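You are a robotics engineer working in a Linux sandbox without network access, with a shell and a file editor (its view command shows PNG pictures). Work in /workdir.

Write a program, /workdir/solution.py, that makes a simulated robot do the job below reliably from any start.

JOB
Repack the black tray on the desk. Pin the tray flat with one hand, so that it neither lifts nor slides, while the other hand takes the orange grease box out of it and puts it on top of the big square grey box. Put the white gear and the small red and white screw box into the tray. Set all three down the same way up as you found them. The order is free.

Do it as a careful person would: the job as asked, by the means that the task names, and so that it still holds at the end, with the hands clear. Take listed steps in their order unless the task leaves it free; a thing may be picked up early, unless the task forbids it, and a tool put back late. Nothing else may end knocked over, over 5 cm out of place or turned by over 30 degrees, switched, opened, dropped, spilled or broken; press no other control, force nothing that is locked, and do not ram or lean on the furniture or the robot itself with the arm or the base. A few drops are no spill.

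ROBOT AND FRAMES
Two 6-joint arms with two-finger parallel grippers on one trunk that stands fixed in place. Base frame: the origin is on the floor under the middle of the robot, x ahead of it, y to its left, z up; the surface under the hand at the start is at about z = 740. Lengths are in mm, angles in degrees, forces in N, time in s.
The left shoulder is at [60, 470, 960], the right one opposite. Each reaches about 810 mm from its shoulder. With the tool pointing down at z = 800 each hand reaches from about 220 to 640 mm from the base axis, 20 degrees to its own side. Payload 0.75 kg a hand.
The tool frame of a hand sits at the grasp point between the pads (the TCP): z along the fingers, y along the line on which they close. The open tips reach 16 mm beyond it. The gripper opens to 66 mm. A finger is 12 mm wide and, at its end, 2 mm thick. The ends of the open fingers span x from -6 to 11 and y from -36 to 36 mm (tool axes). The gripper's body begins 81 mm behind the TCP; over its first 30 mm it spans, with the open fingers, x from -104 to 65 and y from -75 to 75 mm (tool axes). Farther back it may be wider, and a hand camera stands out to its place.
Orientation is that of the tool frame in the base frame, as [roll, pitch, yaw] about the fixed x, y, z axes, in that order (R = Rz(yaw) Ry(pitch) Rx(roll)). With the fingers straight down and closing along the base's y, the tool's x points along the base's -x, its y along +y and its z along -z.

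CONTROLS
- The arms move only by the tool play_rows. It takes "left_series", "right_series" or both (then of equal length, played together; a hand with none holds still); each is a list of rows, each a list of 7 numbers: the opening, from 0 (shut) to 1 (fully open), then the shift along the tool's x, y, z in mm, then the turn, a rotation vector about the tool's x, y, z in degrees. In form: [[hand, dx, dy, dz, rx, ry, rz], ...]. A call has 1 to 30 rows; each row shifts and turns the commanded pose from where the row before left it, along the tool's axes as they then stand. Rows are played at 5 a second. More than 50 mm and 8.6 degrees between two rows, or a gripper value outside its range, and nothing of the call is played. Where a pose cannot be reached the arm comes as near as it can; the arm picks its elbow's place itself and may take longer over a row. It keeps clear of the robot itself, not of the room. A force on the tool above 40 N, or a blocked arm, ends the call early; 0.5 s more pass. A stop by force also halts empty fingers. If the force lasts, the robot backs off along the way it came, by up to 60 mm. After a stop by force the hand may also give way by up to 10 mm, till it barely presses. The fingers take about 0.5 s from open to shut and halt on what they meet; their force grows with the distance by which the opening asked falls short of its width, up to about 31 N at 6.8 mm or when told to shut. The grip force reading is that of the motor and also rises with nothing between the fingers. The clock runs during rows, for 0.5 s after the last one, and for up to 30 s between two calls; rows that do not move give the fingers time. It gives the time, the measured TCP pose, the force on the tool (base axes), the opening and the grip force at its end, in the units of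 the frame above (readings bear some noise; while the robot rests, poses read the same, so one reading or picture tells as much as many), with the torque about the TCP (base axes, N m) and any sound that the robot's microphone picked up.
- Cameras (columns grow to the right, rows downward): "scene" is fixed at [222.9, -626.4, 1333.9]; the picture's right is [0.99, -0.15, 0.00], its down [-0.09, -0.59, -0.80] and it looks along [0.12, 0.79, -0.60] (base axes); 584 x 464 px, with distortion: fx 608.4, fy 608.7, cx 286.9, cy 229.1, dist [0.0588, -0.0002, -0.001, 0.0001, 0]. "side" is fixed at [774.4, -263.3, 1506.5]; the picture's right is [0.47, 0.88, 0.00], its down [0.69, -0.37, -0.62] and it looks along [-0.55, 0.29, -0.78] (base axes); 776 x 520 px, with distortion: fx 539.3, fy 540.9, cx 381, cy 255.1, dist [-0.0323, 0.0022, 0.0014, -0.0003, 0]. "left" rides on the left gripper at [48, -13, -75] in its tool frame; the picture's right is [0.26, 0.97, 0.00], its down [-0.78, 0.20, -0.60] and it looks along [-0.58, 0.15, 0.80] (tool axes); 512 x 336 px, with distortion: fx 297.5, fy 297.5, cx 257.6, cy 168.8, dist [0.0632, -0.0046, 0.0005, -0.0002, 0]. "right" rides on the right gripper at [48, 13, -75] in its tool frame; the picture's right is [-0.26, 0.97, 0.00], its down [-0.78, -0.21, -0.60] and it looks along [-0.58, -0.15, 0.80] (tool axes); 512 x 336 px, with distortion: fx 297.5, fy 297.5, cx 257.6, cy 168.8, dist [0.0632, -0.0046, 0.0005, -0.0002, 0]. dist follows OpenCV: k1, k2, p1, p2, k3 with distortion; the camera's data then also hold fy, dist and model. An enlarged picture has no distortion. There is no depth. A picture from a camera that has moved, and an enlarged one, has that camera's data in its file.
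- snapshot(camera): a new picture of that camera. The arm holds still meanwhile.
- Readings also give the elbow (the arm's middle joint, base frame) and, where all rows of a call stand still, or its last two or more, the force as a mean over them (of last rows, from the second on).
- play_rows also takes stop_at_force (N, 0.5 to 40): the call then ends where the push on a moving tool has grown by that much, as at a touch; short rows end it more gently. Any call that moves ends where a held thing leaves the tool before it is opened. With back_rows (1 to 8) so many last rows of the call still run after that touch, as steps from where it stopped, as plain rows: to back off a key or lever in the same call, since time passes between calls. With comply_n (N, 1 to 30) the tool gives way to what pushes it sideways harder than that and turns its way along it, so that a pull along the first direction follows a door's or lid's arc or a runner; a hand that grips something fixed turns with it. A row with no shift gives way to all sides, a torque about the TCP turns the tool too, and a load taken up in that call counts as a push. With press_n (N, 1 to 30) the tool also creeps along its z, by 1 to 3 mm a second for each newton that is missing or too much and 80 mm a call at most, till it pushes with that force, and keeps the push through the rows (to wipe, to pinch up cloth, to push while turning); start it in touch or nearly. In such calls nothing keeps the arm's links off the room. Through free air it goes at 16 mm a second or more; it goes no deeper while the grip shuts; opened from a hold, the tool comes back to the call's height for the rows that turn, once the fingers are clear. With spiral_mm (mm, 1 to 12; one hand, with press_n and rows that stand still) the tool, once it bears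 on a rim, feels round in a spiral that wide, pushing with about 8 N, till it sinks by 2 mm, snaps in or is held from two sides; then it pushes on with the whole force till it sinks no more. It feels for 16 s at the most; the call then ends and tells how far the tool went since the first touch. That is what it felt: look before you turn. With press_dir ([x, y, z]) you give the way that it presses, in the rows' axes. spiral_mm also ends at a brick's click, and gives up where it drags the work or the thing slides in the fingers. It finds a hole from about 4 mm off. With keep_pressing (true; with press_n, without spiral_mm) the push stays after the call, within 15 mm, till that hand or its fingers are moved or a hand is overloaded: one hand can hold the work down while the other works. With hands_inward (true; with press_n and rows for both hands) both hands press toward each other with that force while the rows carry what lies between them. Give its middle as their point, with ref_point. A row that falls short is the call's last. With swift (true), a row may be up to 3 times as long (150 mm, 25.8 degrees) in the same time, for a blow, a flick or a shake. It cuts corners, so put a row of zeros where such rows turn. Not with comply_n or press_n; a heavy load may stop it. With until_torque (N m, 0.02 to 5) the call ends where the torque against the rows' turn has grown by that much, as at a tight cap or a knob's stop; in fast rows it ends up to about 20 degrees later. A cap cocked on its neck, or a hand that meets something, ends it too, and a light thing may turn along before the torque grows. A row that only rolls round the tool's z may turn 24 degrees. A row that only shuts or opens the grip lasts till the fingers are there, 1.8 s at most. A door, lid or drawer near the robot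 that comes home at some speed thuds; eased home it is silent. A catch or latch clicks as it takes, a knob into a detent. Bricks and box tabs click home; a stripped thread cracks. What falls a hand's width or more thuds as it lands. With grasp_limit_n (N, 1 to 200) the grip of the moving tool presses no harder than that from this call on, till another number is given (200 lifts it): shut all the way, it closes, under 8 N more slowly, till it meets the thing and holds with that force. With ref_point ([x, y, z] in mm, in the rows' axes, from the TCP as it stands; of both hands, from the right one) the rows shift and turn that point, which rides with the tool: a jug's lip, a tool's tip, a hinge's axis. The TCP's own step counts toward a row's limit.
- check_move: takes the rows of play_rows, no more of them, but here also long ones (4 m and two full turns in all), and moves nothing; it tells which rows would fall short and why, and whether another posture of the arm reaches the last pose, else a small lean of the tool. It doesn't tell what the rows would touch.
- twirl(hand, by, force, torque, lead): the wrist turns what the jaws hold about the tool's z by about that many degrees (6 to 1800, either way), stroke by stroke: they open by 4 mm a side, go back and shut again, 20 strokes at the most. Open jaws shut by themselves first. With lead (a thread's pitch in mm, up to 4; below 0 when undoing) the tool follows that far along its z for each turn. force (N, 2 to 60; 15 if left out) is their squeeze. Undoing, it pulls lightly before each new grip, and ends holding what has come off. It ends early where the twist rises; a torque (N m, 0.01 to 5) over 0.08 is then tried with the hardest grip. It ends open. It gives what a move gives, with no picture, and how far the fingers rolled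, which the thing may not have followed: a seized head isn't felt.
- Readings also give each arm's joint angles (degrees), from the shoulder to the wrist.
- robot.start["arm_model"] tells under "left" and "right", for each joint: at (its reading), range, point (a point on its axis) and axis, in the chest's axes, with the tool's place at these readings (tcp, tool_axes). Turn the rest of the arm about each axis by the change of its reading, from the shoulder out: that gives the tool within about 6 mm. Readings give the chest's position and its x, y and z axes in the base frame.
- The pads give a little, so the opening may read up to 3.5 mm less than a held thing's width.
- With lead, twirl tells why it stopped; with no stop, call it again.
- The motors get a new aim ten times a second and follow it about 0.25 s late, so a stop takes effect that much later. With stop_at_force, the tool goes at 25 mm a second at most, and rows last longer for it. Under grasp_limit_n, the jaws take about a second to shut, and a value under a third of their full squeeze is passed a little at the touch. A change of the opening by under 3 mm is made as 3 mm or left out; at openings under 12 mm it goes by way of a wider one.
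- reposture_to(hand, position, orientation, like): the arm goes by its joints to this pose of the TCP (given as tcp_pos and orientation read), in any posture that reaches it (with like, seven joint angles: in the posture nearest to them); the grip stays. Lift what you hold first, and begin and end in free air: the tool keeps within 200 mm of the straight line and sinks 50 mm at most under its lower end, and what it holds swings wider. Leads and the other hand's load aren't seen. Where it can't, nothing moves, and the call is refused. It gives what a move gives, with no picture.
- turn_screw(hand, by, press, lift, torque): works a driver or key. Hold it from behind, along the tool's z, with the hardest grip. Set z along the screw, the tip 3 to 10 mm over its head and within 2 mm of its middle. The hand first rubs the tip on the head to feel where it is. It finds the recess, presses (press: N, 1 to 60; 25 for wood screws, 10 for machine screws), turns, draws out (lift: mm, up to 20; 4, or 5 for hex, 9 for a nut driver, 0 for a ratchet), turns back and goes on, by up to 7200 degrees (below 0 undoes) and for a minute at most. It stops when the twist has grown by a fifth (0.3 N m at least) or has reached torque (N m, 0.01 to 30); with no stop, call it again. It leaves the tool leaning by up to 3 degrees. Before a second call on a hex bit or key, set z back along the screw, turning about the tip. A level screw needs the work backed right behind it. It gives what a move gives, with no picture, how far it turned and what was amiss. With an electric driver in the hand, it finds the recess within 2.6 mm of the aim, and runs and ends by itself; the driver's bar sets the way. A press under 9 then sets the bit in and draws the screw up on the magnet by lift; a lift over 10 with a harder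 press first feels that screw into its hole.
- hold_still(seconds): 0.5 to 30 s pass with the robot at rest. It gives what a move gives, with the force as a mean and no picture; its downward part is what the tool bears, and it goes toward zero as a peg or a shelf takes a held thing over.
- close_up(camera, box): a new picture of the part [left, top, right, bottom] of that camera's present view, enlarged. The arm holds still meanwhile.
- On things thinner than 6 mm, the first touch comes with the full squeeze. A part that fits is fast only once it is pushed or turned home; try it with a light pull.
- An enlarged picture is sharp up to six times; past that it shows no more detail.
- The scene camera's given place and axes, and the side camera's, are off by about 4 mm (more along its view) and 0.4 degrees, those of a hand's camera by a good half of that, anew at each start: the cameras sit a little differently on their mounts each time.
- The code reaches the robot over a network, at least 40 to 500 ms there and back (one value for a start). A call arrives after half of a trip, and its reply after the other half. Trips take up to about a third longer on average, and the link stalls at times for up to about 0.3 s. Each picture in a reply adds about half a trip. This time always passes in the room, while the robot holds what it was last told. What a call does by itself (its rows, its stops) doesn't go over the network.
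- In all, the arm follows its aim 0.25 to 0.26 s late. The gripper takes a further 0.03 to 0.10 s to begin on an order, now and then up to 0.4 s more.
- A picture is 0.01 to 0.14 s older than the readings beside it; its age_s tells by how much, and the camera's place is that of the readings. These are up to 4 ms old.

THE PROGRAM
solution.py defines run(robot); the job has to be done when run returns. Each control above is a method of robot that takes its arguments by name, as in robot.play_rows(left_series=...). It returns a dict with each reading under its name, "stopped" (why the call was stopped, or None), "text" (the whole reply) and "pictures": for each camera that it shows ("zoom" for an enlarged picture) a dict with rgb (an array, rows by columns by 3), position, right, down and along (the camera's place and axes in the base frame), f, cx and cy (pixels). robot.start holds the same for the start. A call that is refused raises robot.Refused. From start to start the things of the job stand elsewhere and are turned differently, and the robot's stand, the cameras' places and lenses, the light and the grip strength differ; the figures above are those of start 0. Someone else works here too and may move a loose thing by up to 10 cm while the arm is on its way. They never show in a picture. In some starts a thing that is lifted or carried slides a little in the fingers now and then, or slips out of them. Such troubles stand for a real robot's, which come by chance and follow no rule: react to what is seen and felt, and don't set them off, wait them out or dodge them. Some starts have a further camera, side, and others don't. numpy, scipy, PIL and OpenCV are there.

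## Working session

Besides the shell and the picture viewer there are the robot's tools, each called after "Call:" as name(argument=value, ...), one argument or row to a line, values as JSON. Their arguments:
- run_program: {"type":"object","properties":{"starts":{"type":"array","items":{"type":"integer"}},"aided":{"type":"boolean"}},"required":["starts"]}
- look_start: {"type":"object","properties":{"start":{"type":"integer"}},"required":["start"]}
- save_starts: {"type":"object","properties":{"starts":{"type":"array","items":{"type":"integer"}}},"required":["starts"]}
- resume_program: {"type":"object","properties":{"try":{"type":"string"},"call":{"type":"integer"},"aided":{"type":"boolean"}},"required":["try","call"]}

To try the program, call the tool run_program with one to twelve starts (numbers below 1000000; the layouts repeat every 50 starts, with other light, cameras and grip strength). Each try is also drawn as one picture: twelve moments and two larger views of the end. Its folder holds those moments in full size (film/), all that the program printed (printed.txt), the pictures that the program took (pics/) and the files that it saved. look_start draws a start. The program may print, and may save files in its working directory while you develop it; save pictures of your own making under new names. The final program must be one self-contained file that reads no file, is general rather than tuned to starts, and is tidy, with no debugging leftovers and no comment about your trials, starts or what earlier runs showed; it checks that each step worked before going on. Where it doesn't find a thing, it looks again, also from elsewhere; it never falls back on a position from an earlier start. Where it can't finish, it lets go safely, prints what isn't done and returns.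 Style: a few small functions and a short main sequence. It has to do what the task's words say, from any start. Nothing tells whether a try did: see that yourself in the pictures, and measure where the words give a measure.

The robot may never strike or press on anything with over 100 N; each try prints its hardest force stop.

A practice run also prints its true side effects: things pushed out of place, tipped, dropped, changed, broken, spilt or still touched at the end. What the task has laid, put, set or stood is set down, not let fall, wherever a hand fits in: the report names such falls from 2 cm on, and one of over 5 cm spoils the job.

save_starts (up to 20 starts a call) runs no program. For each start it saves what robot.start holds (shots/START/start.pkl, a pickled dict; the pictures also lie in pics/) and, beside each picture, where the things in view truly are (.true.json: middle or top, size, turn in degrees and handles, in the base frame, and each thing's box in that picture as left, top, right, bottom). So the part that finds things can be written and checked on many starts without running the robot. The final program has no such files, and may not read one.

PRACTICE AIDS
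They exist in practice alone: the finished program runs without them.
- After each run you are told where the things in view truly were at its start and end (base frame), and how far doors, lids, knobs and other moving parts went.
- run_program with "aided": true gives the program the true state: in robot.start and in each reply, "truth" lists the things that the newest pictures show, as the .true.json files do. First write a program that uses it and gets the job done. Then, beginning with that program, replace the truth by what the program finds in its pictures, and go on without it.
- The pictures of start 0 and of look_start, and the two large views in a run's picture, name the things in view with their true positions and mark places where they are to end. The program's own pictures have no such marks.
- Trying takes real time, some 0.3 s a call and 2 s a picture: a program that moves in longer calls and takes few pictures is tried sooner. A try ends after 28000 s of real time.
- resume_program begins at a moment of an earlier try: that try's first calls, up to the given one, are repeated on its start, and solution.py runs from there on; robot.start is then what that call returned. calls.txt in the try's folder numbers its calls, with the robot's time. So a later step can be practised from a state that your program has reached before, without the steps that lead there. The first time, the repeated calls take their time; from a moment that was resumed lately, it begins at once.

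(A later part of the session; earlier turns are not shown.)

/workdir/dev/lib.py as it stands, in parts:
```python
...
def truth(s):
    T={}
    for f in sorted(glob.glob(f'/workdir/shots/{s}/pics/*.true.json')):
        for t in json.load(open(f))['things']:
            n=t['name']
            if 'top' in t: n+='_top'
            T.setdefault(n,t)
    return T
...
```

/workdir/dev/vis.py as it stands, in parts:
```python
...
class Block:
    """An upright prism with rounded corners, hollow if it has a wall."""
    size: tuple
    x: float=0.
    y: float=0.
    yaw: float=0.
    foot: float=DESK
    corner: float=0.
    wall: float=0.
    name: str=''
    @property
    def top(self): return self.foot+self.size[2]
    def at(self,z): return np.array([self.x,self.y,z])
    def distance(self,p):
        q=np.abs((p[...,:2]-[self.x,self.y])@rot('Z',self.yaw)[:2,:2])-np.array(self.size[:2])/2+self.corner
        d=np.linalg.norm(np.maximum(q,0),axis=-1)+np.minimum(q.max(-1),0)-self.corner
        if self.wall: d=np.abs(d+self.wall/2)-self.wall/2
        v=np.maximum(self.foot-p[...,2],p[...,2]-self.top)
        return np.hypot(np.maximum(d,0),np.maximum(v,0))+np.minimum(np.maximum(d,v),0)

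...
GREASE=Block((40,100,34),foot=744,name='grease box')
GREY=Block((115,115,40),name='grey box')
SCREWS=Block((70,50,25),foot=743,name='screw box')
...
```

View /workdir/start0/pics/000_side.png

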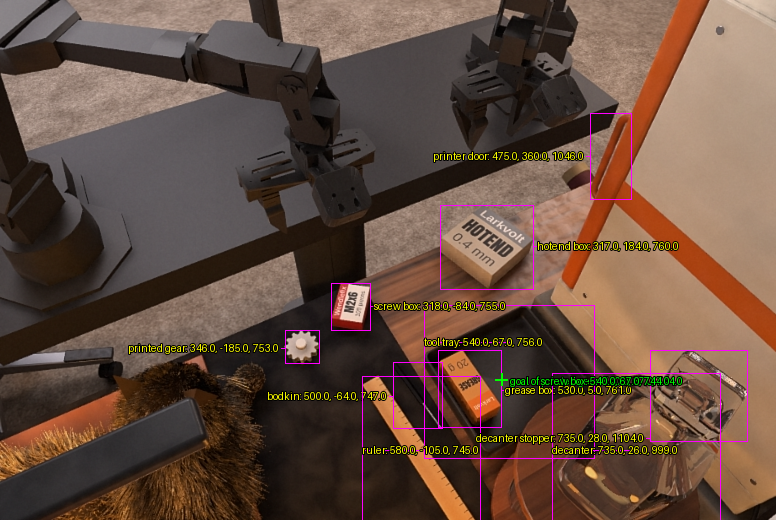

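View /workdir/dev/v12.png

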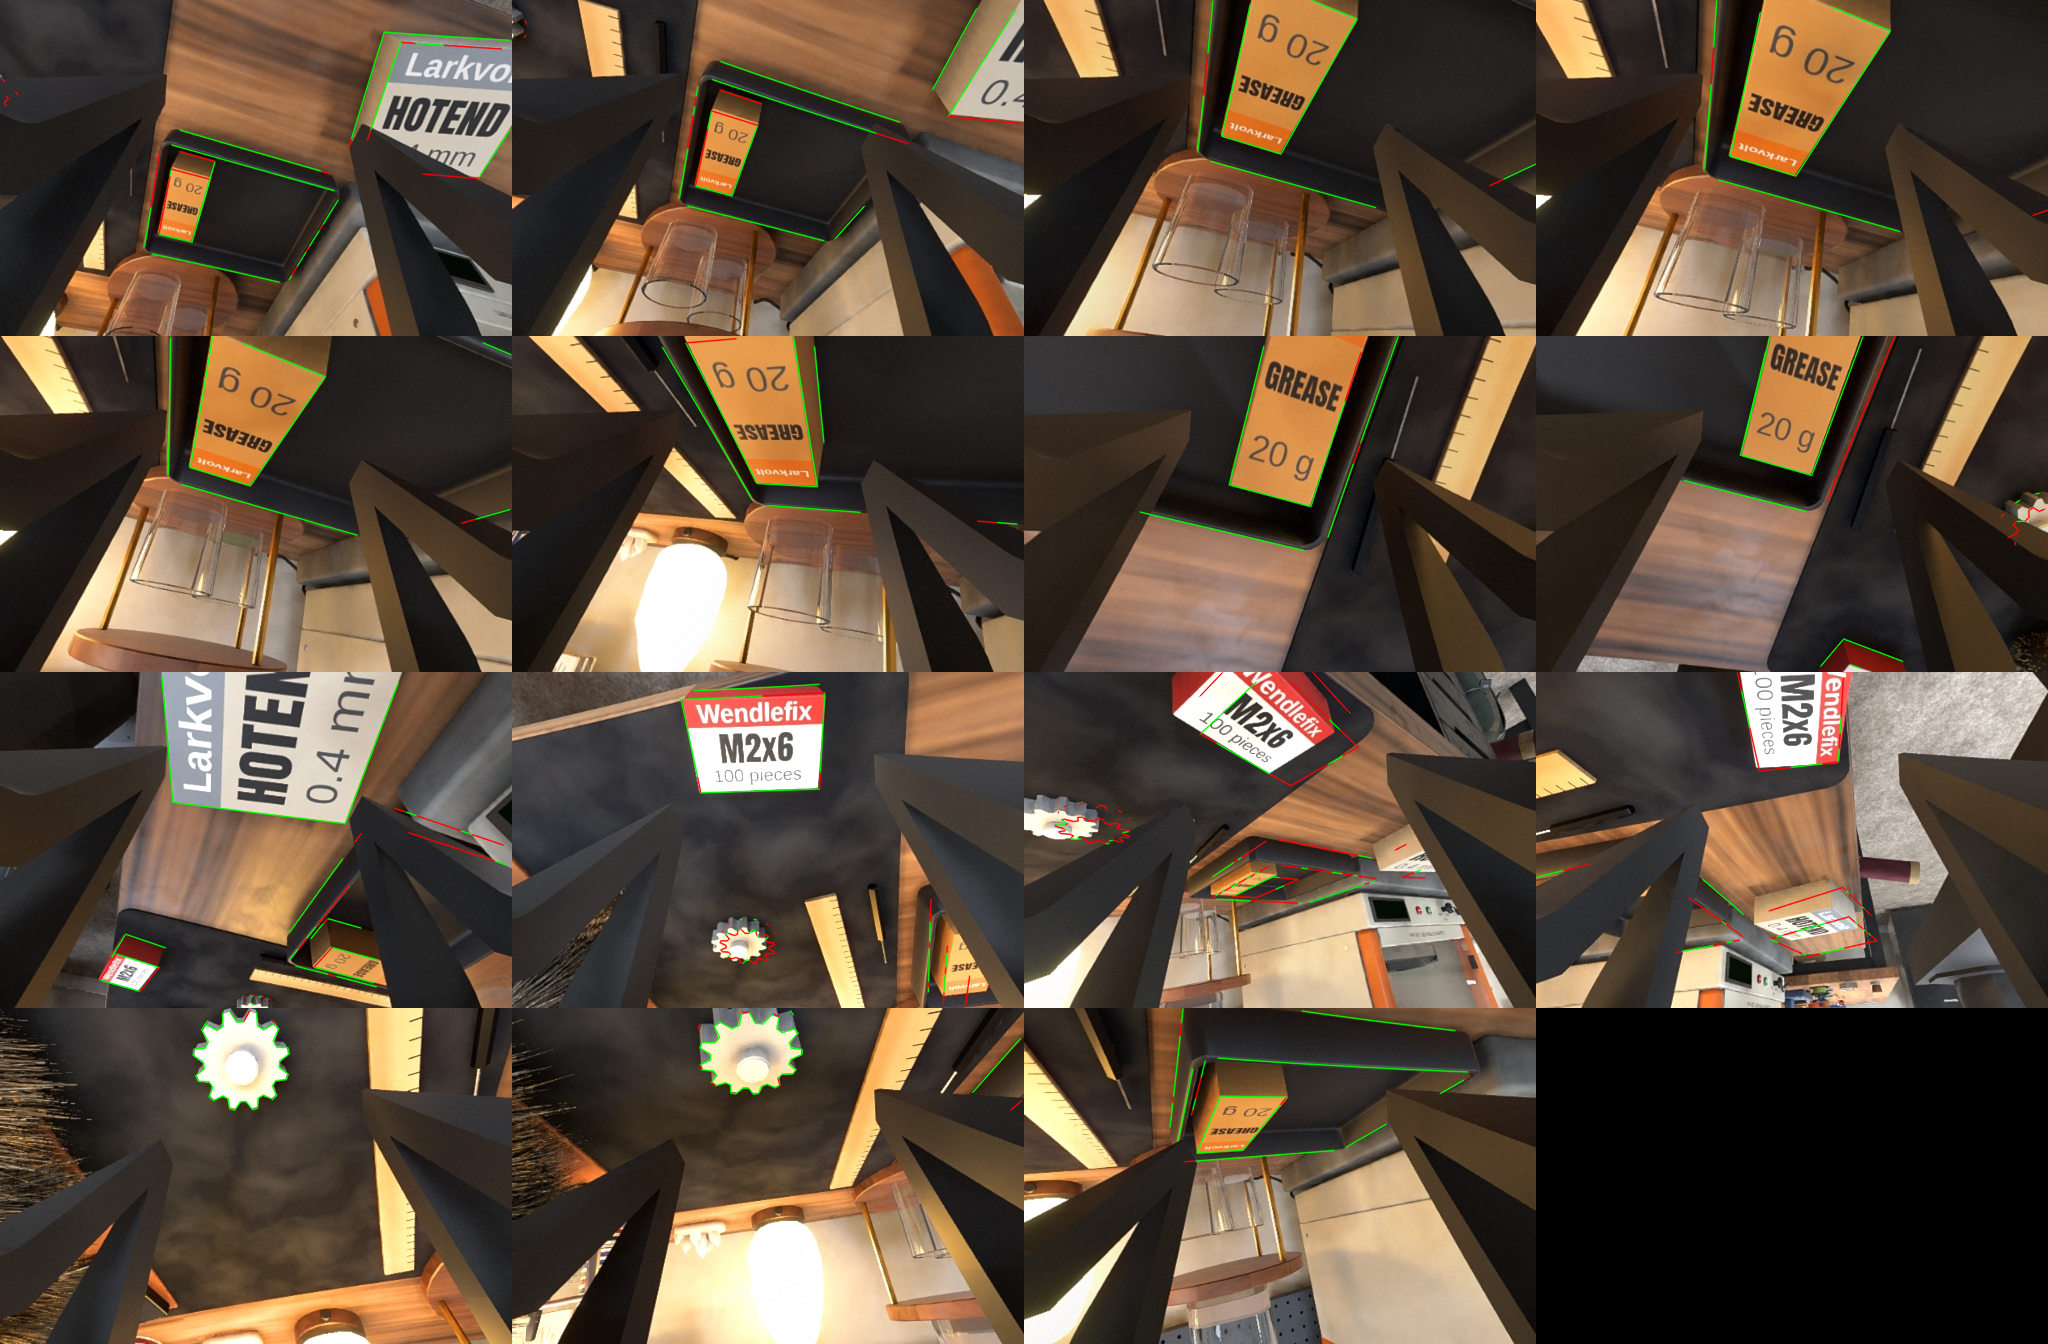

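```bash
cd /workdir/dev; cat t_coarse.py; cat exp2.py | tail -45; python -c "
from lib import *
for k,v in truth(1).items(): print(k,{a:b for a,b in v.items() if a not in('name','box')})"
```

```text
from lib import *; import vis; from vis import *; import kin
import sys,time
from multiprocessing import Pool
cv2.setNumThreads(1)
NAMES={'tool tray':TRAY,'grease box':GREASE,'hotend box':GREY,'screw box':SCREWS,'printed gear':GEAR}
def robot_balls(d):
    B=[kin.balls(h,np.delete(d[h+'_joint angles'],2),d[h+'_gripper_width']) for h in kin.SIDE]
    return np.vstack([b[0] for b in B]),np.hstack([b[1] for b in B])
def one(s):
    d=load(s);T=truth(s);out=[]
    for cn in('scene',):
        v=View(d['pictures'][cn]); v.balls=robot_balls(d)
        for n,t in NAMES.items():
            t0=time.time()
            if t is TRAY: g=T['grease box']['centre']; C=candidates(v,replace(t,x=g[0],y=g[1]),90)
            else: C=candidates(v,replace(t,x=420,y=60),330)
            c=np.array(T[n]['centre'][:2]); b=C[0][0]; e=np.array([b.x,b.y])-c
            per={'hotend box':90,'printed gear':.01}.get(n,180)
            dist=np.linalg.norm(candidates.ground[...,:2]-c,axis=-1); M=candidates.S.max(0)
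            out.append((s,cn,n,e,M[dist<25].max(),M[dist>40].max(),time.time()-t0,abs((b.yaw-T[n]['yaw']+per/2)%per-per/2)))
    return out
if __name__=='__main__':
  R=sum(Pool(2).map(one,range(60)),[])
  for n in NAMES:
    L=[r for r in R if r[2]==n]; a=np.array([r[4:] for r in L]); e=np.array([np.linalg.norm(r[3]) for r in L])
    print(n,'true',np.percentile(a[:,0],[0,5,50]).round(2),'false',np.percentile(a[:,1],[50,95,100]).round(2),'t',a[:,2].mean().round(2),'err',np.percentile(e,[50,90,100]).round(),'yaw',np.percentile(a[:,3],[50,90,100]).round(),'bad',[(r[0],round(float(r[4]),2),round(float(r[5]),2)) for r in L if r[4]<r[5]+.05])
      (-35,0,0,430,1230,783,833,0,0)]

import pickle
LOG=[]
def pose(r,h):
    return np.array(r[h+'_tcp_pos'],float), Rot.from_euler('xyz',r[h+'_orientation'],degrees=True).as_matrix()
def run(robot):
    S={'r':robot.start}
    T={t['name']:t for t in robot.start['truth'] if 'centre' in t} if isinstance(robot.start['truth'],list) else robot.start['truth']
    print(str(robot.start['truth'])[:300])
    def go(h,p,R,g=1.0):
        q0=np.delete(S['r'][h+'_joint angles'],2); q1=ik(h,np.array(p,float),R)
        if not ok(q1): print('skip',h,p,q1.round()); return False
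        for it in range(2):
            q0=ik(h,*pose(S['r'],h))
            P,Rs,_=fk(h,np.linspace(q0,q1,40))
            n=int(max(1,np.linalg.norm(np.diff(P,axis=0),axis=1).sum()/25,np.degrees(Rot.from_matrix(np.swapaxes(Rs[:-1],1,2)@Rs[1:]).magnitude().sum())/6))+1
            P,Rs,_=fk(h,np.linspace(q0,q1,n+1))
            rows=[[g,*(Rs[i].T@(P[i+1]-P[i])),*Rot.from_matrix(Rs[i].T@Rs[i+1]).as_rotvec(degrees=True)] for i in range(n)]
            for i in range(0,n,30):
                S['r']=r=robot.play_rows(**{h+'_series':np.array(rows[i:i+30]).tolist()})
            pm,Rm=pose(r,h)
            print(h,'t',r['time_s'],'err',(pm-p).round(1),np.degrees(Rot.from_matrix(Rm@R.T).as_rotvec()).round(1),r['stopped'])
        return True
    def look(h,p,R):
        if go(h,p,R):
            r=robot.snapshot(camera=h); LOG.append((h,S['r'],r))
    tr=np.array(T['tool tray']['centre']); g=np.array(T['grease box']['centre']); hb=np.array(T['hotend box']['centre']); sb=np.array(T['screw box']['centre']); ge=np.array(T['printed gear']['centre'])
    go('right',[250,-260,1020],attitude(30,0))
    look('left',[tr[0]-200,tr[1]-30,950],attitude(0,0))
    look('left',[tr[0]-150,tr[1]-50,920],attitude(0,10))
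    for az,t,d in[(0,25,70),(0,25,45),(0,35,60),(-30,30,60),(-90,5,60),(-180,-25,60),(-180,-15,80)]:
        R=attitude(az,t); look('left',[tr[0]-20,tr[1]-62,775]-d*R[:,2],R)
    go('left',[300,100,930],attitude(-90,0))
    look('left',hb+[0,0,110],attitude(-90,0))
    go('left',[250,260,1020],attitude(-60,0))
    for az,t,d in[(0,0,80),(50,30,80),(50,45,70),(90,20,80)]:
        R=attitude(az,t); look('right',sb-d*R[:,2]+[0,0,20],R)
    go('right',[330,-50,930],attitude(30,0))
    for az,t,d in[(0,0,80),(10,30,70)]:
        R=attitude(az,t); look('right',ge-d*R[:,2]+[0,0,20],R)
    go('right',[330,-50,930],attitude(30,0))
    for az,t in[(30,45),(60,45)]:
        R=attitude(az,t); look('right',tr+[-85,-70,45]-50*R[:,2],R)
    pickle.dump((robot.start,LOG),open('log.pkl','wb'))
tool tray {'centre': [540.0, 117.0, 756.0], 'size': [195.0, 170.0, 32.0], 'yaw': -90.0, 'tilt': 0, 'foot_top_z': [740.0, 772.0]}
grease box {'centre': [530.0, 55.0, 761.0], 'size': [40.0, 100.0, 34.0], 'yaw': -90.0, 'tilt': 0, 'foot_top_z': [744.0, 778.0]}
hotend box {'centre': [353.0, 102.0, 760.0], 'size': [115.0, 115.0, 40.0], 'yaw': 174.0, 'tilt': 0, 'foot_top_z': [740.0, 780.0]}
printed gear {'centre': [357.0, -111.0, 753.0], 'size': [50.0, 50.0, 20.0], 'yaw': -168.0, 'tilt': 0, 'foot_top_z': [743.0, 763.0]}
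tool tray_top {'top': [540.0, 117.0, 744.0], 'size': [187.0, 162.0], 'yaw': -90.0}
screw box {'centre': [377.0, -27.0, 755.0], 'size': [70.0, 50.0, 25.0], 'yaw': 72.0, 'tilt': 0, 'foot_top_z': [743.0, 768.0]}
bodkin {'centre': [500.0, -14.0, 747.0], 'size': [121.0, 8.0, 9.0], 'yaw': 5.0, 'tilt': 0, 'foot_top_z': [743.0, 752.0]}
printer door {'centre': [475.0, 410.0, 1046.0], 'handles': [[442.0, 285.0, 1045.0]], 'moves': 'turns', 'axis': [0.0, 0.0, -1.0], 'pivot': [472.0, 570.0, 1040.0], 'now': 0.0, 'shut_open': [0.0, 115.0]}
ruler {'centre': [580.0, -55.0, 745.0], 'size': [28.0, 270.0, 4.0], 'yaw': -86.0, 'tilt': 0, 'foot_top_z': [743.0, 747.0]}
desk vise crank {'centre': [660.0, -324.0, 933.0], 'handles': [[649.0, -263.0, 982.0]], 'moves': 'turns', 'axis': [-0.17, 0.98, 0.0], 'pivot': [658.0, -316.0, 932.0], 'now': 0.0, 'shut_open': [0.0, 360.0]}
desk vise cam lever {'centre': [676.0, -357.0, 904.0], 'handles': [[674.0, -341.0, 904.0]], 'moves': 'turns', 'axis': [0.98, 0.17, 0.0], 'pivot': [676.0, -366.0, 904.0], 'now': -0.0, 'shut_open': [0.0, 70.0]}
decanter {'centre': [735.0, 76.0, 999.0], 'size': [96.0, 96.0, 195.0], 'yaw': -75.0, 'tilt': 1, 'foot_top_z': [901.0, 1098.0]}
build plate {'centre': [644.0, 425.0, 916.0], 'size': [220.0, 239.0, 3.0], 'yaw': -90.0, 'tilt': 0, 'foot_top_z': [915.0, 918.0]}
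whisky glass {'centre': [699.0, 46.0, 799.0], 'size': [74.0, 70.0, 85.0], 'yaw': -90.0, 'tilt': 1, 'foot_top_z': [756.0, 842.0]}
plush cat {'centre': [437.0, -561.0, 853.0], 'size': [713.0, 321.0, 213.0], 'yaw': -90.0, 'tilt': 0, 'foot_top_z': [747.0, 960.0]}
whisky stand {'centre': [735.0, 76.0, 822.0], 'size': [196.0, 191.0, 160.0], 'yaw': -90.0, 'tilt': 1, 'foot_top_z': [740.0, 903.0]}
```

```bash
mkdir -p /workdir/dev/p && cd /workdir/dev && cat > p/a_geo.py <<'E'
"""Repack the tray: pin it, move the grease box onto the grey box, put the gear and the screw box in.

Lengths are in mm, angles in degrees. A pose of a hand is [x, y, z, heading, lean, tilt]: the
fingers hang down, close across the heading, and swing toward the heading by the tilt.
"""
from dataclasses import dataclass, replace

import cv2
import numpy as np
from scipy.spatial.distance import cdist
from scipy.spatial.transform import Rotation

DESK = 740.
OPEN = 66.
UP = np.array([0, 0, 1., 0, 0, 0])


class Setback(Exception):
    """A step did not work."""


# ---------------------------------------------------------------- shapes

def rot(axes, *angles):
    """Rotation matrices for turns about the named axes in a row; the angles may be arrays."""
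    R = np.eye(3)
    for axis, angle in zip(axes, angles):
        K = np.cross(np.eye(3), np.eye(3)['XYZ'.index(axis)])
        a = np.radians(angle)[..., None, None]
        R = R @ (np.eye(3) + np.sin(a) * K + (1 - np.cos(a)) * (K @ K))
    return R


def tool_axes(pose):
    return rot('ZXY', pose[..., 3], pose[..., 4], 180 - pose[..., 5])


def wrap(angle, period=360):
    return (angle + period / 2) % period - period / 2


def grid(*values):
    """All combinations of the values, one to a row."""
    return np.stack(np.meshgrid(*values, indexing='ij'), -1).reshape(-1, len(values)).astype(float)


@dataclass
class Block:
    """An upright prism with rounded corners, hollow if it has a wall."""
    size: tuple
    x: float = 0.
    y: float = 0.
    foot: float = DESK
    yaw: float = 0.
    corner: float = 0.
    wall: float = 0.
    name: str = ''

    @property
    def top(self):
        return self.foot + self.size[2]

    def place(self, points):
        """From its own axes to the base frame."""
        return points @ rot('Z', self.yaw).T + [self.x, self.y, self.foot]

    def corners(self):
        return grid([-.5, 0, .5], [-.5, 0, .5], [0, 1]) * self.size

    def outside(self, p):
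        """How far points lie outside its footprint."""
        q = np.abs((p[..., :2] - [self.x, self.y]) @ rot('Z', self.yaw)[:2, :2])
        u, v = (q[..., k] - self.size[k] / 2 + self.corner for k in range(2))
        return np.hypot(np.maximum(u, 0), np.maximum(v, 0)) + np.minimum(np.maximum(u, v), 0) - self.corner

    def distance(self, p):
        u = np.abs(self.outside(p) + self.wall / 2) - self.wall / 2 if self.wall else self.outside(p)
        v = np.maximum(self.foot - p[..., 2], p[..., 2] - self.top)
        return np.hypot(np.maximum(u, 0), np.maximum(v, 0)) + np.minimum(np.maximum(u, v), 0)


@dataclass
class Balls:
    centres: np.ndarray
    radii: np.ndarray

    def distance(self, p):
        radii = np.broadcast_to(self.radii, self.centres.shape[:-1]).ravel()
        return (cdist(p.reshape(-1, 3), self.centres.reshape(-1, 3)) - radii).min(1).reshape(p.shape[:-1])


TRAY, GREASE, GREY, SCREWS, GEAR = 'tray', 'grease box', 'grey box', 'screw box', 'gear'
SHAPES = {TRAY: Block((195, 170, 32), corner=10, wall=4),
          GREASE: Block((40, 100, 34), foot=DESK + 4),
          GREY: Block((115, 115, 40)),
          SCREWS: Block((70, 50, 25), foot=DESK + 3),
          GEAR: Block((52, 52, 12), foot=DESK + 3, corner=26)}


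def furniture(tray):
    """Zones to keep out of. The robot's stand varies, so most are measured from the tray."""
    def zone(x0, x1, y0, y1, top, corner=0, foot=DESK):
        return Block((x1 - x0, y1 - y0, top - foot), tray.x + (x0 + x1) / 2, tray.y + (y0 + y1) / 2, foot, 0, corner)
    return [Block((3000, 3000, 100), foot=DESK - 100),                  # desk
            Block((440, 1230, 55), -35, 0, 780),                        # the robot's platform
            zone(-58, 330, 125, 470, 1300),                             # printer
            zone(-95, -45, 155, 190, 1110, foot=980),                   # its handle
            zone(-75, 345, 108, 480, 785),                              # its plinth
            zone(107, 313, -140, 66, 905, 103),                         # whisky stand
            zone(150, 270, -97, 23, 1130, 60),                          # decanter
            zone(-190, -20, -508, -338, 960, 85),                       # plush cat: head,
            zone(-200, 75, -1000, -358, 900, 80),                       # body
            zone(-250, -145, -443, -318, 790, 40)]                      # and paw
E
cat > p/c_arm.py <<'E'


# ---------------------------------------------------------------- arms

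UPPER_ARM, FOREARM, TOOL, ELBOW_KINK = 305.85, 300., 200., 11.23
JOINT_RANGE = np.array([[-30, -70, 24, -160, 5, -172], [130, 70, 160, 160, 124, 172]])
DEAD_BAND = np.array([.15, 1.15, .45, .17, .22, .17])      # how far each joint trails its command
BLOCKED = 20.                                               # the risk of a pose that hits something


class Arm:
    def __init__(self, robot, world, name):
        self.robot, self.world, self.name = robot, world, name
        self.side = 1 if name == 'right' else -1
        self.shoulder = np.array([60., -470 * self.side, 960])
        self.slack, self.opening, self.load = np.zeros(6), OPEN, np.zeros((0, 3))
        self.note(robot.start)

    def note(self, reply):
        """Take in the readings."""
        self.width = reply[self.name + '_gripper_width']
        axes = Rotation.from_euler('xyz', reply[self.name + '_orientation'], degrees=True).as_matrix()
        self.q = self.inverse(np.array(reply[self.name + '_tcp_pos']), axes)

    def forward(self, q):
        """The TCP, the tool's axes and the elbow at these joint angles."""
        waist, shoulder, elbow, roll, pitch, spin = np.moveaxis(q, -1, 0)
        joint = self.shoulder + UPPER_ARM * rot('ZY', self.side * waist, shoulder + ELBOW_KINK)[..., 2]
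        forearm = rot('ZY', self.side * waist, shoulder + elbow)
        axes = forearm @ rot('ZYZ', self.side * roll, pitch, self.side * spin)
        return joint + FOREARM * forearm[..., 2] + TOOL * axes[..., 2], axes, joint

    def inverse(self, tcp, axes):
        def acos(c):
            return np.degrees(np.arccos(np.clip(c, -1, 1)))

        def atan(y, x):
            return self.side * np.degrees(np.arctan2(y, x))
        wrist = tcp - TOOL * axes[..., 2] - self.shoulder
        d = np.linalg.norm(wrist, axis=-1)
        waist = atan(wrist[..., 1], wrist[..., 0])
        shoulder = acos(wrist[..., 2] / d) - acos((UPPER_ARM**2 + d**2 - FOREARM**2) / (2 * UPPER_ARM * d)) - ELBOW_KINK
        elbow = acos((d**2 - UPPER_ARM**2 - FOREARM**2) / (2 * UPPER_ARM * FOREARM)) + ELBOW_KINK
        W = rot('YZ', -shoulder - elbow, -self.side * waist) @ axes
        return np.stack([waist, shoulder, elbow, atan(W[..., 1, 2], W[..., 0, 2]), acos(W[..., 2, 2]),
                         atan(W[..., 2, 1], -W[..., 2, 0])], -1)

    def joints(self, poses):
        """The joint readings at which the hand truly has these poses."""
        turn, shift = self.world.error(self.name)
        return self.inverse(poses[..., :3] - shift, turn.T @ tool_axes(poses))

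    def pose(self):
        """Where the hand truly is."""
        turn, shift = self.world.error(self.name)
        tcp, axes, _ = self.forward(self.q)
        heading, lean, pitch = Rotation.from_matrix(turn @ axes).as_euler('ZXY', degrees=True)
        return self.unwound(np.r_[tcp + shift, heading, lean, wrap(180 - pitch)])

    def unwound(self, poses):
        """The same poses with headings between which the wrist can turn."""
        wrist = poses[..., :3] - TOOL * tool_axes(poses)[..., 2] - self.shoulder
        ahead = np.degrees(np.arctan2(wrist[..., 1], wrist[..., 0]))
        poses = poses.copy()
        poses[..., 3] = ahead + wrap(poses[..., 3] - ahead)
        return poses

    def balls(self, poses, width, load=()):
        """Balls that cover the fingers (the first 24), the hand, its load and the arm."""
        hand = [(a * (4 + .07 * s), b * (width / 2 + 1.5 + .18 * s), 16 - s, 1.5 + .18 * s)
                for s, a, b in grid([2, 12, 24, 38, 55, 72], [-1, 1], [-1, 1])]
        hand += [(-2, y, -89, 23) for y in range(-56, 57, 28)]
        hand += [(50, 13 * self.side, -82, 13), (30, 13 * self.side, -86, 9), (-88, -10, -117, 27), (-88, 10, -117, 27),
                 (-52, 0, -120, 22), (-12, 0, -122, 32), (0, 0, -160, 34), (0, 0, -205, 42)]
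        hand = np.array(hand + [(*point, 0) for point in load])
        centres = poses[..., None, :3] + hand[:, :3] @ np.swapaxes(tool_axes(poses), -1, -2)
        tcp, axes, elbow = self.forward(self.joints(poses))
        links = [np.linspace(elbow, end, 6, axis=-2) for end in (tcp - TOOL * axes[..., 2], self.shoulder)]
        return Balls(np.concatenate([centres, *links], -2), np.r_[hand[:, 3], 45, 40, 36, 34, 34, 40, [50] * 6])

    def risk(self, poses, width, obstacles, load=()):
        """Near 0 for a pose well clear of obstacles and joint limits, about 1 for each touch."""
        q = self.joints(poses)
        spare = np.minimum(q - JOINT_RANGE[0], JOINT_RANGE[1] - q).min(-1)
        balls = self.balls(poses[spare > 0], width, load)
        gaps = [1.5 * spare[spare > 0]]
        for obstacle in obstacles:
            gap = obstacle.distance(balls.centres) - balls.radii
            gaps += [gap[:, :12].min(1) + 3, gap[:, 12:].min(1) - 3]
        risk = np.full(spare.shape, BLOCKED)
        risk[spare > 0] = np.where(np.array(gaps) < 0, BLOCKED, np.exp(-np.abs(gaps) / 8)).sum(0)
        return risk
E
cat > p/d_plan.py <<'E'


# ---------------------------------------------------------------- planning

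GRIPS = {GREASE: (40, 54, 18), SCREWS: (50, OPEN, 6), GEAR: (50, OPEN, 1.5)}   # width, opening, height of the tips
HEADROOM = 16       # between a carried thing and what it passes over


def line(start, end, count=12):
    return np.linspace(start, end, count, axis=-2)


def effort(start, end):
    return np.linalg.norm((end - start) * [1, 1, 1, 1.5, 3, 3], axis=-1)


def route(arm, start, goal, obstacles, width, load=()):
    """The corners of a clear path, straight or by way of one further pose, and its risk."""
    spread = [80, 80, 20, 25, 0, 0] if len(load) else [90, 90, 50, 40, 0, 15]
    detours = np.random.default_rng(0).normal(size=(150, 6)) * spread
    detours[:, 2], detours[0] = np.abs(detours[:, 2]), 0
    inherent = arm.risk(np.array([start, goal]), width, obstacles, load)
    for count in (1, len(detours)):
        via = (start + goal) / 2 + detours[:count]
        paths = np.concatenate([line(start, via)[:, 1:], line(via, goal)[:, 1:-1]], 1)
        jumps = np.abs(np.diff(arm.joints(paths), axis=1)).max((1, 2)) > 45
        risks = arm.risk(paths, width, obstacles, load)
        extra = np.maximum(risks - line(inherent[:1], inherent[1:], 21)[:, 0].clip(0, 3), 0)
        risk = extra.max(1) + extra.mean(1) + BLOCKED * jumps
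        best = np.argmin(risk + (effort(start, via) + effort(via, goal)) / 1500)
        if risk[best] < .15:
            break
    return [via[best], goal], risk[best]


def grasps(arm, thing, tray):
    """Poses that take a thing across its narrow side, and how awkward each is."""
    width, opening, height = GRIPS[thing.name]
    turns = np.arange(0, 360, 30) if thing.corner else np.array([0, 180]) + 90 * (thing.size[1] > thing.size[0])
    slides = np.linspace(-1, 1, 5) * max(thing.size[:2]) / 5 if not thing.corner else [0]
    leans = [-20, -12, -6, 0, 6, 12, 20] if thing.name == GREASE else [0]
    slide, heading, lean, tilt = grid(slides, thing.yaw + turns, leans, np.arange(-30, 56, 7)).T
    poses = np.c_[np.tile([thing.x, thing.y, thing.foot + height], (len(tilt), 1)), heading, lean, tilt]
    axes = tool_axes(poses)
    poses[:, :3] += slide[:, None] * rot('Z', heading)[..., 0] - 16 * axes[..., 2]
    poses[:, 2] += 5.5 * np.abs(axes[:, 2, 0])
    return arm.unwound(poses), np.abs(slide) / 150 + (lean / 22)**2 + (tilt / 80)**2


def seat(target):
    """The height at which things stand in or on the target."""
    return target.foot + target.wall if target.wall else target.top


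def spots(thing, target, others):
    """Places (x, y, yaw) for a thing in or on the target, and how tight each is."""
    steps = [np.linspace(-.35, .35, 11) * side for side in target.size[:2]]
    places = grid(*steps, np.arange(0, 360, 15))
    places = np.c_[target.place(places * [1, 1, 0])[:, :2], places[:, 2] + target.yaw]
    rim = thing.corners()[::2] * (.85 if thing.corner else 1)
    rims = (places * [1, 1, 0])[:, None] + rim @ rot('Z', -places[:, 2])
    gaps = np.min([-target.outside(rims) - target.wall] + [other.outside(rims) for other in others], (0, 2))
    if target.wall:
        return places[gaps > 10], np.exp(-(gaps[gaps > 10] - 10) / 6)
    off = np.hypot(places[:, 0] - target.x, places[:, 1] - target.y)
    return places[gaps > 2], (off[gaps > 2] / 40)**2 + (8 - gaps[gaps > 2]) / 40


def landing(arm, grasp, thing, target, others, obstacles):
    """The best pose in which to set down a thing that was taken at the grasp, and its risk."""
    places, tight = spots(thing, target, others)
    if not len(places):
        return grasp, BLOCKED
    turn = places[:, 2] - thing.yaw
    poses = np.tile(grasp, (len(places), 1))
    poses[:, :3] = rot('Z', turn) @ (grasp[:3] - [thing.x, thing.y, thing.foot - seat(target)])
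    poses[:, :2] += places[:, :2]
    poses[:, 3] += turn
    poses = arm.unwound(poses)
    risk = arm.risk(poses, GRIPS[thing.name][1], obstacles) + tight + effort(grasp, poses) / 3000
    return poses[risk.argmin()], risk.min()


def pins(arm, tray):
    """Poses with the shut fingers slanting across the tray's rim, just above it."""
    poses = []
    for wall, along, skew, spin in grid(range(4), np.linspace(-1, 1, 9), [-40, -20, 0, 20, 40], [-60, -30, 0, 30, 60]):
        inward = tray.yaw + 90 * wall
        depth, length = np.roll(tray.size[:2], int(wall)) / 2
        tip = rot('Z', inward) @ [17 - depth, along * (length - 25), 0] + [tray.x, tray.y, tray.top + 6]
        axes = rot('ZYZ', inward + skew, 130, spin)
        heading, lean, pitch = Rotation.from_matrix(axes).as_euler('ZXY', degrees=True)
        poses.append([*tip - 16 * axes[:, 2], heading, lean, wrap(180 - pitch)])
    return arm.unwound(np.array(poses))
E
cat > t_plan.py <<'E'
import sys,time
src=''.join(open(f'p/{n}.py').read() for n in('a_geo','c_arm','d_plan')); exec(src)
import lib
from multiprocessing import Pool
np.set_printoptions(suppress=True,linewidth=200,precision=0)
TN={TRAY:'tool tray',GREASE:'grease box',GREY:'hotend box',SCREWS:'screw box',GEAR:'printed gear'}
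class W:
    def error(s,n): return np.eye(3),np.zeros(3)
class Rb: pass
def f(p): return ' '.join('%d'%round(v) for v in p)
def plan(arms,T,name,target,room):
    thing=T[name]; obst=room+[t for n,t in T.items() if n!=name]
    others=[t for n,t in T.items() if n not in(name,target,TRAY)]
    out=[]
    for arm in arms:
        G,awk=grasps(arm,thing,T[TRAY]); w=GRIPS[name][1]
        r=np.maximum(arm.risk(G,w,obst),arm.risk(G+45*UP,w,obst))+awk
        seen=set()
        for i in np.argsort(r):
            key=(G[i,5],) if name!=GREASE else (G[i,5],round(G[i,3]/90))
            if r[i]>=BLOCKED or key in seen: continue
            seen.add(key)
            L,rl=landing(arm,G[i],thing,T[target],others,obst)
            out.append((r[i]+rl,r[i],rl,arm,G[i],L))
    return sorted(out,key=lambda o:o[0]),obst
def moved(thing,g,L,target):
    d=L[3]-g[3]; c=L[:3]+rot('Z',d)@([thing.x,thing.y,thing.foot]-g[:3]); return replace(thing,x=c[0],y=c[1],foot=c[2],yaw=thing.yaw+d)
def one(s):
    t0=time.time(); rb=Rb(); rb.start=lib.load(s); tr=lib.truth(s); left,right=(Arm(rb,W(),n) for n in('left','right'))
    T={n:replace(SHAPES[n],x=tr[k]['centre'][0],y=tr[k]['centre'][1],yaw=tr[k]['yaw'],name=n) for n,k in TN.items()}
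    room=furniture(T[TRAY]); msg='%2d'%s
    for name,target in((GREASE,GREY),(GEAR,TRAY),(SCREWS,TRAY)):
        P,obst=plan([left] if name==GREASE else [left,right],T,name,target,room)
        if not P or P[0][0]>=BLOCKED: msg+=' | %s NONE'%name; continue
        tot,r,rl,arm,g,L=P[0]; thing=T[name]
        load=(thing.place(thing.corners())-g[:3])@tool_axes(g)
        lift=lambda g,L:(g+UP*(T[TRAY].top+HEADROOM-thing.foot),L+UP*(T[target].top+HEADROOM-seat(T[target])))
        if name==GREASE:
            pn=pins(right,T[TRAY]); base=right.risk(pn,0,room+list(T.values())); pn,base=pn[base<BLOCKED],base[base<BLOCKED]; best=None
            for k,(tot,r,rl,arm,g,L) in enumerate(P[:6]):
                a,b=lift(g,L); sw=left.balls(np.array([g,a,b,L]),54); sw.radii=sw.radii+12
                rp=right.risk(pn,0,[sw])+base
                if best is None or tot+rp.min()<best[0]: best=(tot+rp.min(),k,pn[rp.argmin()],rp.min(),sw)
            _,k,pin,rp,sw=best; tot,r,rl,arm,g,L=P[k]; pb=right.balls(pin,0)
            msg+=' pin[%s] %.1f gap %d'%(f(pin),rp,(sw.distance(pb.centres)-pb.radii).min()+12); obst=obst+[pb]
            load=(thing.place(thing.corners())-g[:3])@tool_axes(g)
        a,b=lift(g,L); path,rr=route(arm,a,b,obst,GRIPS[name][0],load)
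        msg+=' | %s [%s]%.1f->%d %.1f r%.1f'%(arm.name[0],f(g[3:]),r,L[3],rl,rr)
        T[name]=moved(thing,g,L,T[target])
    return msg+' %ds'%(time.time()-t0)
if __name__=='__main__':
    for m in Pool(2).map(one,[int(a) for a in sys.argv[1:]] or range(50)): print(m)
E
export OMP_NUM_THREADS=1 OPENBLAS_NUM_THREADS=1; time python t_plan.py
```

```text
 0 pin[581 -25 788 22 42 31] 2.6 gap 20 | l [-180 6 -23]1.3->-118 0.2 r0.0 | r [-56 0 33]0.7->59 1.3 r0.0 | l [-38 0 26]0.4->14 1.8 r0.1 0s
 1 pin[463 91 788 20 23 46] 21.1 gap -39 | l [-180 6 -16]1.0->-141 0.2 r22.4 | l [-108 0 33]1.1->-30 0.6 r0.0 | l [-108 0 12]0.4->14 1.2 r0.0 1s
 2 pin[413 37 788 60 -23 46] 1.8 gap 19 | l [0 -6 12]0.9->-33 0.2 r0.2 | l [-30 0 19]0.7->0 0.5 r0.0 | screw box NONE 1s
 3 pin[413 37 788 60 -23 46] 1.9 gap 19 | l [0 -6 12]0.9->-1 0.2 r0.4 | l [-77 0 26]0.8->0 0.5 r0.0 | screw box NONE 1s
 4 pin[463 87 788 60 -23 46] 1.7 gap 19 | l [0 -6 12]0.9->78 0.2 r20.5 | l [-61 0 26]0.7->0 0.5 r0.0 | screw box NONE 1s
 5 pin[581 -25 788 22 42 31] 2.6 gap 20 | l [-180 6 -23]1.3->-68 0.2 r0.0 | r [-79 0 33]0.7->59 1.3 r0.0 | screw box NONE 0s
 6 pin[546 25 788 22 42 31] 3.0 gap 15 | l [-180 6 -23]1.0->-84 0.2 r0.1 | l [-50 0 33]0.9->30 0.6 r0.0 | l [-184 0 12]1.9->-15 1.4 r0.0 1s
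 7 pin[546 25 788 22 42 31] 3.0 gap 15 | l [-180 6 -23]1.0->-87 0.2 r0.1 | r [-55 0 33]0.7->60 1.4 r0.0 | l [-72 0 19]0.3->74 1.6 r0.0 1s
 8 pin[413 37 788 60 -23 46] 1.8 gap 19 | l [0 -6 12]0.9->-76 0.2 r0.2 | l [71 0 -30]1.3->-180 0.6 r0.1 | screw box NONE 1s
 9 pin[581 -25 788 22 42 31] 2.6 gap 20 | l [-180 6 -23]1.3->-80 0.2 r0.0 | r [-36 0 33]0.6->60 1.3 r0.0 | screw box NONE 0s
10 pin[413 37 788 60 -23 46] 1.8 gap 19 | l [0 -6 12]0.9->74 0.2 r20.6 | l [-59 0 19]0.6->0 0.5 r0.0 | screw box NONE 1s
11 pin[413 37 788 60 -23 46] 1.8 gap 19 | l [0 -6 12]0.9->70 0.2 r0.5 | l [-98 0 26]0.9->0 0.5 r0.0 | screw box NONE 1s
12 pin[463 91 788 40 0 50] 20.9 gap -39 | l [-180 6 -16]1.0->-122 0.2 r21.3 | l [-61 0 54]2.1->0 1.3 r0.0 | screw box NONE 1s
13 pin[489 33 788 21 42 31] 0.7 gap 54 | l [-181 -20 -16]1.9->-218 0.3 r0.0 | l [-99 0 26]0.7->-30 0.6 r0.0 | l [75 0 -9]0.5->-150 2.1 r22.8 1s
14 pin[546 25 788 22 42 31] 3.0 gap 15 | l [-180 6 -23]1.0->-48 0.2 r0.1 | l [-124 0 33]1.2->30 0.6 r0.0 | l [-127 0 12]0.3->-29 1.8 r0.0 1s
15 pin[413 37 788 60 -23 46] 1.8 gap 19 | l [0 -6 12]0.9->41 0.2 r20.6 | l [102 0 -30]0.9->-180 0.6 r0.1 | screw box NONE 1s
16 pin[413 37 788 40 0 50] 2.2 gap 15 | l [0 -6 12]0.9->23 0.2 r0.0 | l [-114 0 26]0.7->0 0.5 r0.0 | screw box NONE 1s
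17 pin[463 91 788 40 0 50] 20.9 gap -39 | l [-180 6 -16]1.0->-89 0.2 r21.3 | l [-85 0 26]0.8->0 0.5 r0.0 | screw box NONE 1s
18 pin[581 -25 788 22 42 31] 2.6 gap 20 | l [-180 6 -23]1.3->-86 0.2 r0.0 | r [-62 0 33]0.6->60 1.3 r0.0 | l [-24 0 12]0.6->15 1.6 r0.1 0s
19 pin[413 37 788 60 -23 46] 1.8 gap 19 | l [0 -6 12]0.9->-11 0.2 r0.2 | r [-48 0 33]0.7->60 1.4 r0.1 | l [-8 0 -9]0.4->-105 1.6 r0.0 1s
20 pin[422 77 788 30 23 46] 3.1 gap 21 | l [-180 6 5]0.9->-119 0.2 r0.0 | l [95 0 -23]0.7->-134 0.6 r0.1 | l [-37 0 5]0.3->-30 1.9 r0.0 1s
21 pin[413 87 788 20 23 46] 1.6 gap 21 | l [-180 6 5]0.9->-118 0.2 r0.0 | l [100 0 -23]0.6->-165 0.5 r0.1 | screw box NONE 1s
22 pin[413 37 788 60 -23 46] 1.8 gap 19 | l [0 -6 12]0.9->51 0.2 r20.6 | l [-98 0 26]0.9->0 0.5 r0.0 | screw box NONE 1s
23 pin[413 37 788 60 -23 46] 1.8 gap 19 | l [0 -6 12]0.9->52 0.2 r0.3 | l [69 0 -30]1.3->-165 0.6 r0.2 | screw box NONE 1s
24 pin[422 77 788 30 23 46] 3.0 gap 21 | l [-180 6 5]0.9->-118 0.2 r0.0 | l [98 0 -23]0.7->-135 0.6 r0.2 | screw box NONE 1s
25 pin[581 -25 788 22 42 31] 2.6 gap 20 | l [-180 6 -23]1.3->-136 0.2 r0.0 | l [-65 0 33]1.2->-30 0.7 r0.0 | l [-66 0 19]0.4->30 1.6 r0.0 1s
26 pin[413 37 788 60 -23 46] 1.8 gap 19 | l [0 -6 12]0.9->72 0.2 r1.4 | l [76 0 -30]1.2->-179 0.6 r0.1 | screw box NONE 1s
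27 pin[388 24 788 91 0 50] 0.5 gap 43 | l [91 -20 5]2.2->-48 0.4 r0.0 | l [-95 0 26]0.8->0 0.5 r0.0 | screw box NONE 1s
28 pin[386 42 788 17 23 46] 1.5 gap 21 | l [-183 6 5]1.0->-138 0.2 r0.0 | r [-57 0 33]0.6->72 1.1 r0.0 | l [-8 0 26]0.9->72 1.4 r0.0 1s
29 pin[413 87 788 20 23 46] 1.6 gap 21 | l [-180 6 5]0.9->-133 0.3 r0.0 | l [-76 0 26]0.6->0 0.5 r0.0 | l [-154 0 12]0.3->134 3.9 r0.0 1s
30 pin[391 49 788 17 23 46] 1.5 gap 21 | l [-183 6 5]1.0->-153 0.2 r0.0 | l [-11 0 19]0.7->12 0.5 r0.0 | screw box NONE 1s
31 pin[413 87 788 20 23 46] 1.6 gap 21 | l [-180 6 5]0.9->-129 0.2 r0.0 | l [-51 0 26]0.7->30 0.5 r0.0 | l [5 0 19]0.3->-14 1.7 r0.0 1s
32 pin[581 -25 788 22 42 31] 2.6 gap 20 | l [-180 6 -23]1.3->-124 0.2 r0.0 | r [-90 0 33]0.7->59 1.3 r0.0 | l [-85 0 26]0.4->15 1.8 r0.0 0s
33 pin[451 22 788 41 42 31] 0.7 gap 36 | l [89 6 5]1.1->61 0.2 r0.0 | l [-51 0 33]1.0->-16 0.6 r0.0 | l [-121 0 12]0.3->-16 1.3 r0.0 1s
34 pin[581 -25 788 22 42 31] 2.6 gap 20 | l [-180 6 -23]1.3->-152 0.2 r0.0 | r [-67 0 33]0.7->60 1.3 r0.0 | l [-73 0 12]0.7->15 1.6 r0.0 0s
35 pin[413 37 788 60 -23 46] 1.8 gap 19 | l [0 -6 12]0.9->42 0.2 r0.2 | l [-58 0 33]0.9->0 0.5 r0.0 | screw box NONE 1s
36 pin[463 91 788 -8 42 31] 21.0 gap -39 | l [-180 6 -16]1.0->-163 0.2 r21.2 | l [-61 0 26]1.0->-14 0.5 r0.0 | screw box NONE 1s
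37 pin[463 91 788 20 23 46] 21.3 gap -39 | l [-180 6 -16]1.0->-141 0.2 r44.8 | gear NONE | l [5 0 26]0.8->-30 0.5 r0.0 1s
38 pin[413 105 788 40 0 50] 21.3 gap -34 | l [-180 6 -2]0.8->-134 0.2 r29.6 | l [-50 0 26]0.6->29 0.5 r0.0 | l [-68 0 -2]0.6->-195 1.5 r0.0 1s
39 pin[390 48 788 16 0 50] 0.6 gap 38 | l [-184 -20 -2]1.7->-198 0.3 r0.1 | l [64 0 -30]1.4->-169 0.6 r0.1 | screw box NONE 1s
40 pin[463 91 788 40 0 50] 20.9 gap -39 | l [-180 6 -16]1.0->-112 0.2 r21.3 | l [-46 0 40]1.5->0 0.7 r0.0 | screw box NONE 1s
41 pin[463 91 788 40 0 50] 20.9 gap -39 | l [-180 6 -16]1.0->-158 0.2 r20.4 | l [-66 0 40]1.5->0 0.7 r0.0 | screw box NONE 1s
42 pin[546 25 788 22 42 31] 3.0 gap 15 | l [-180 6 -23]1.0->-90 0.2 r0.1 | l [-63 0 33]1.0->29 0.6 r0.0 | l [-97 0 5]0.3->-30 1.9 r0.0 1s
43 pin[413 37 788 60 -23 46] 1.8 gap 19 | l [0 -6 12]0.9->15 0.2 r0.3 | l [-83 0 19]0.6->0 0.5 r0.0 | screw box NONE 1s
44 pin[403 44 788 43 -23 46] 1.9 gap 15 | l [3 -6 12]1.0->27 0.2 r1.1 | l [-60 0 33]0.7->32 0.6 r0.0 | l [-146 0 19]0.3->-12 1.4 r0.0 1s
45 pin[413 37 788 60 -23 46] 1.9 gap 19 | l [0 -6 12]0.9->-51 0.2 r0.3 | l [-87 0 26]0.7->0 0.5 r0.0 | screw box NONE 1s
46 pin[413 37 788 60 -23 46] 1.8 gap 19 | l [0 -6 12]0.9->-146 0.2 r0.3 | l [-60 0 33]0.8->0 0.5 r0.0 | screw box NONE 1s
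47 pin[445 -16 788 71 0 50] 0.6 gap 40 | l [-89 20 5]2.5->-31 0.4 r0.0 | r [-75 0 33]0.7->46 1.1 r0.0 | screw box NONE 1s
48 pin[413 37 788 60 -23 46] 2.1 gap 16 | l [0 -6 12]0.9->-2 0.2 r0.7 | l [-100 0 26]0.9->14 0.5 r0.0 | screw box NONE 1s
49 pin[413 37 788 60 -23 46] 1.8 gap 19 | l [0 -6 12]0.9->52 0.2 r0.3 | l [-74 0 33]0.7->0 0.6 r0.0 | screw box NONE 1s
real	0m34.717s
user	0m58.241s
sys	0m2.431s
```

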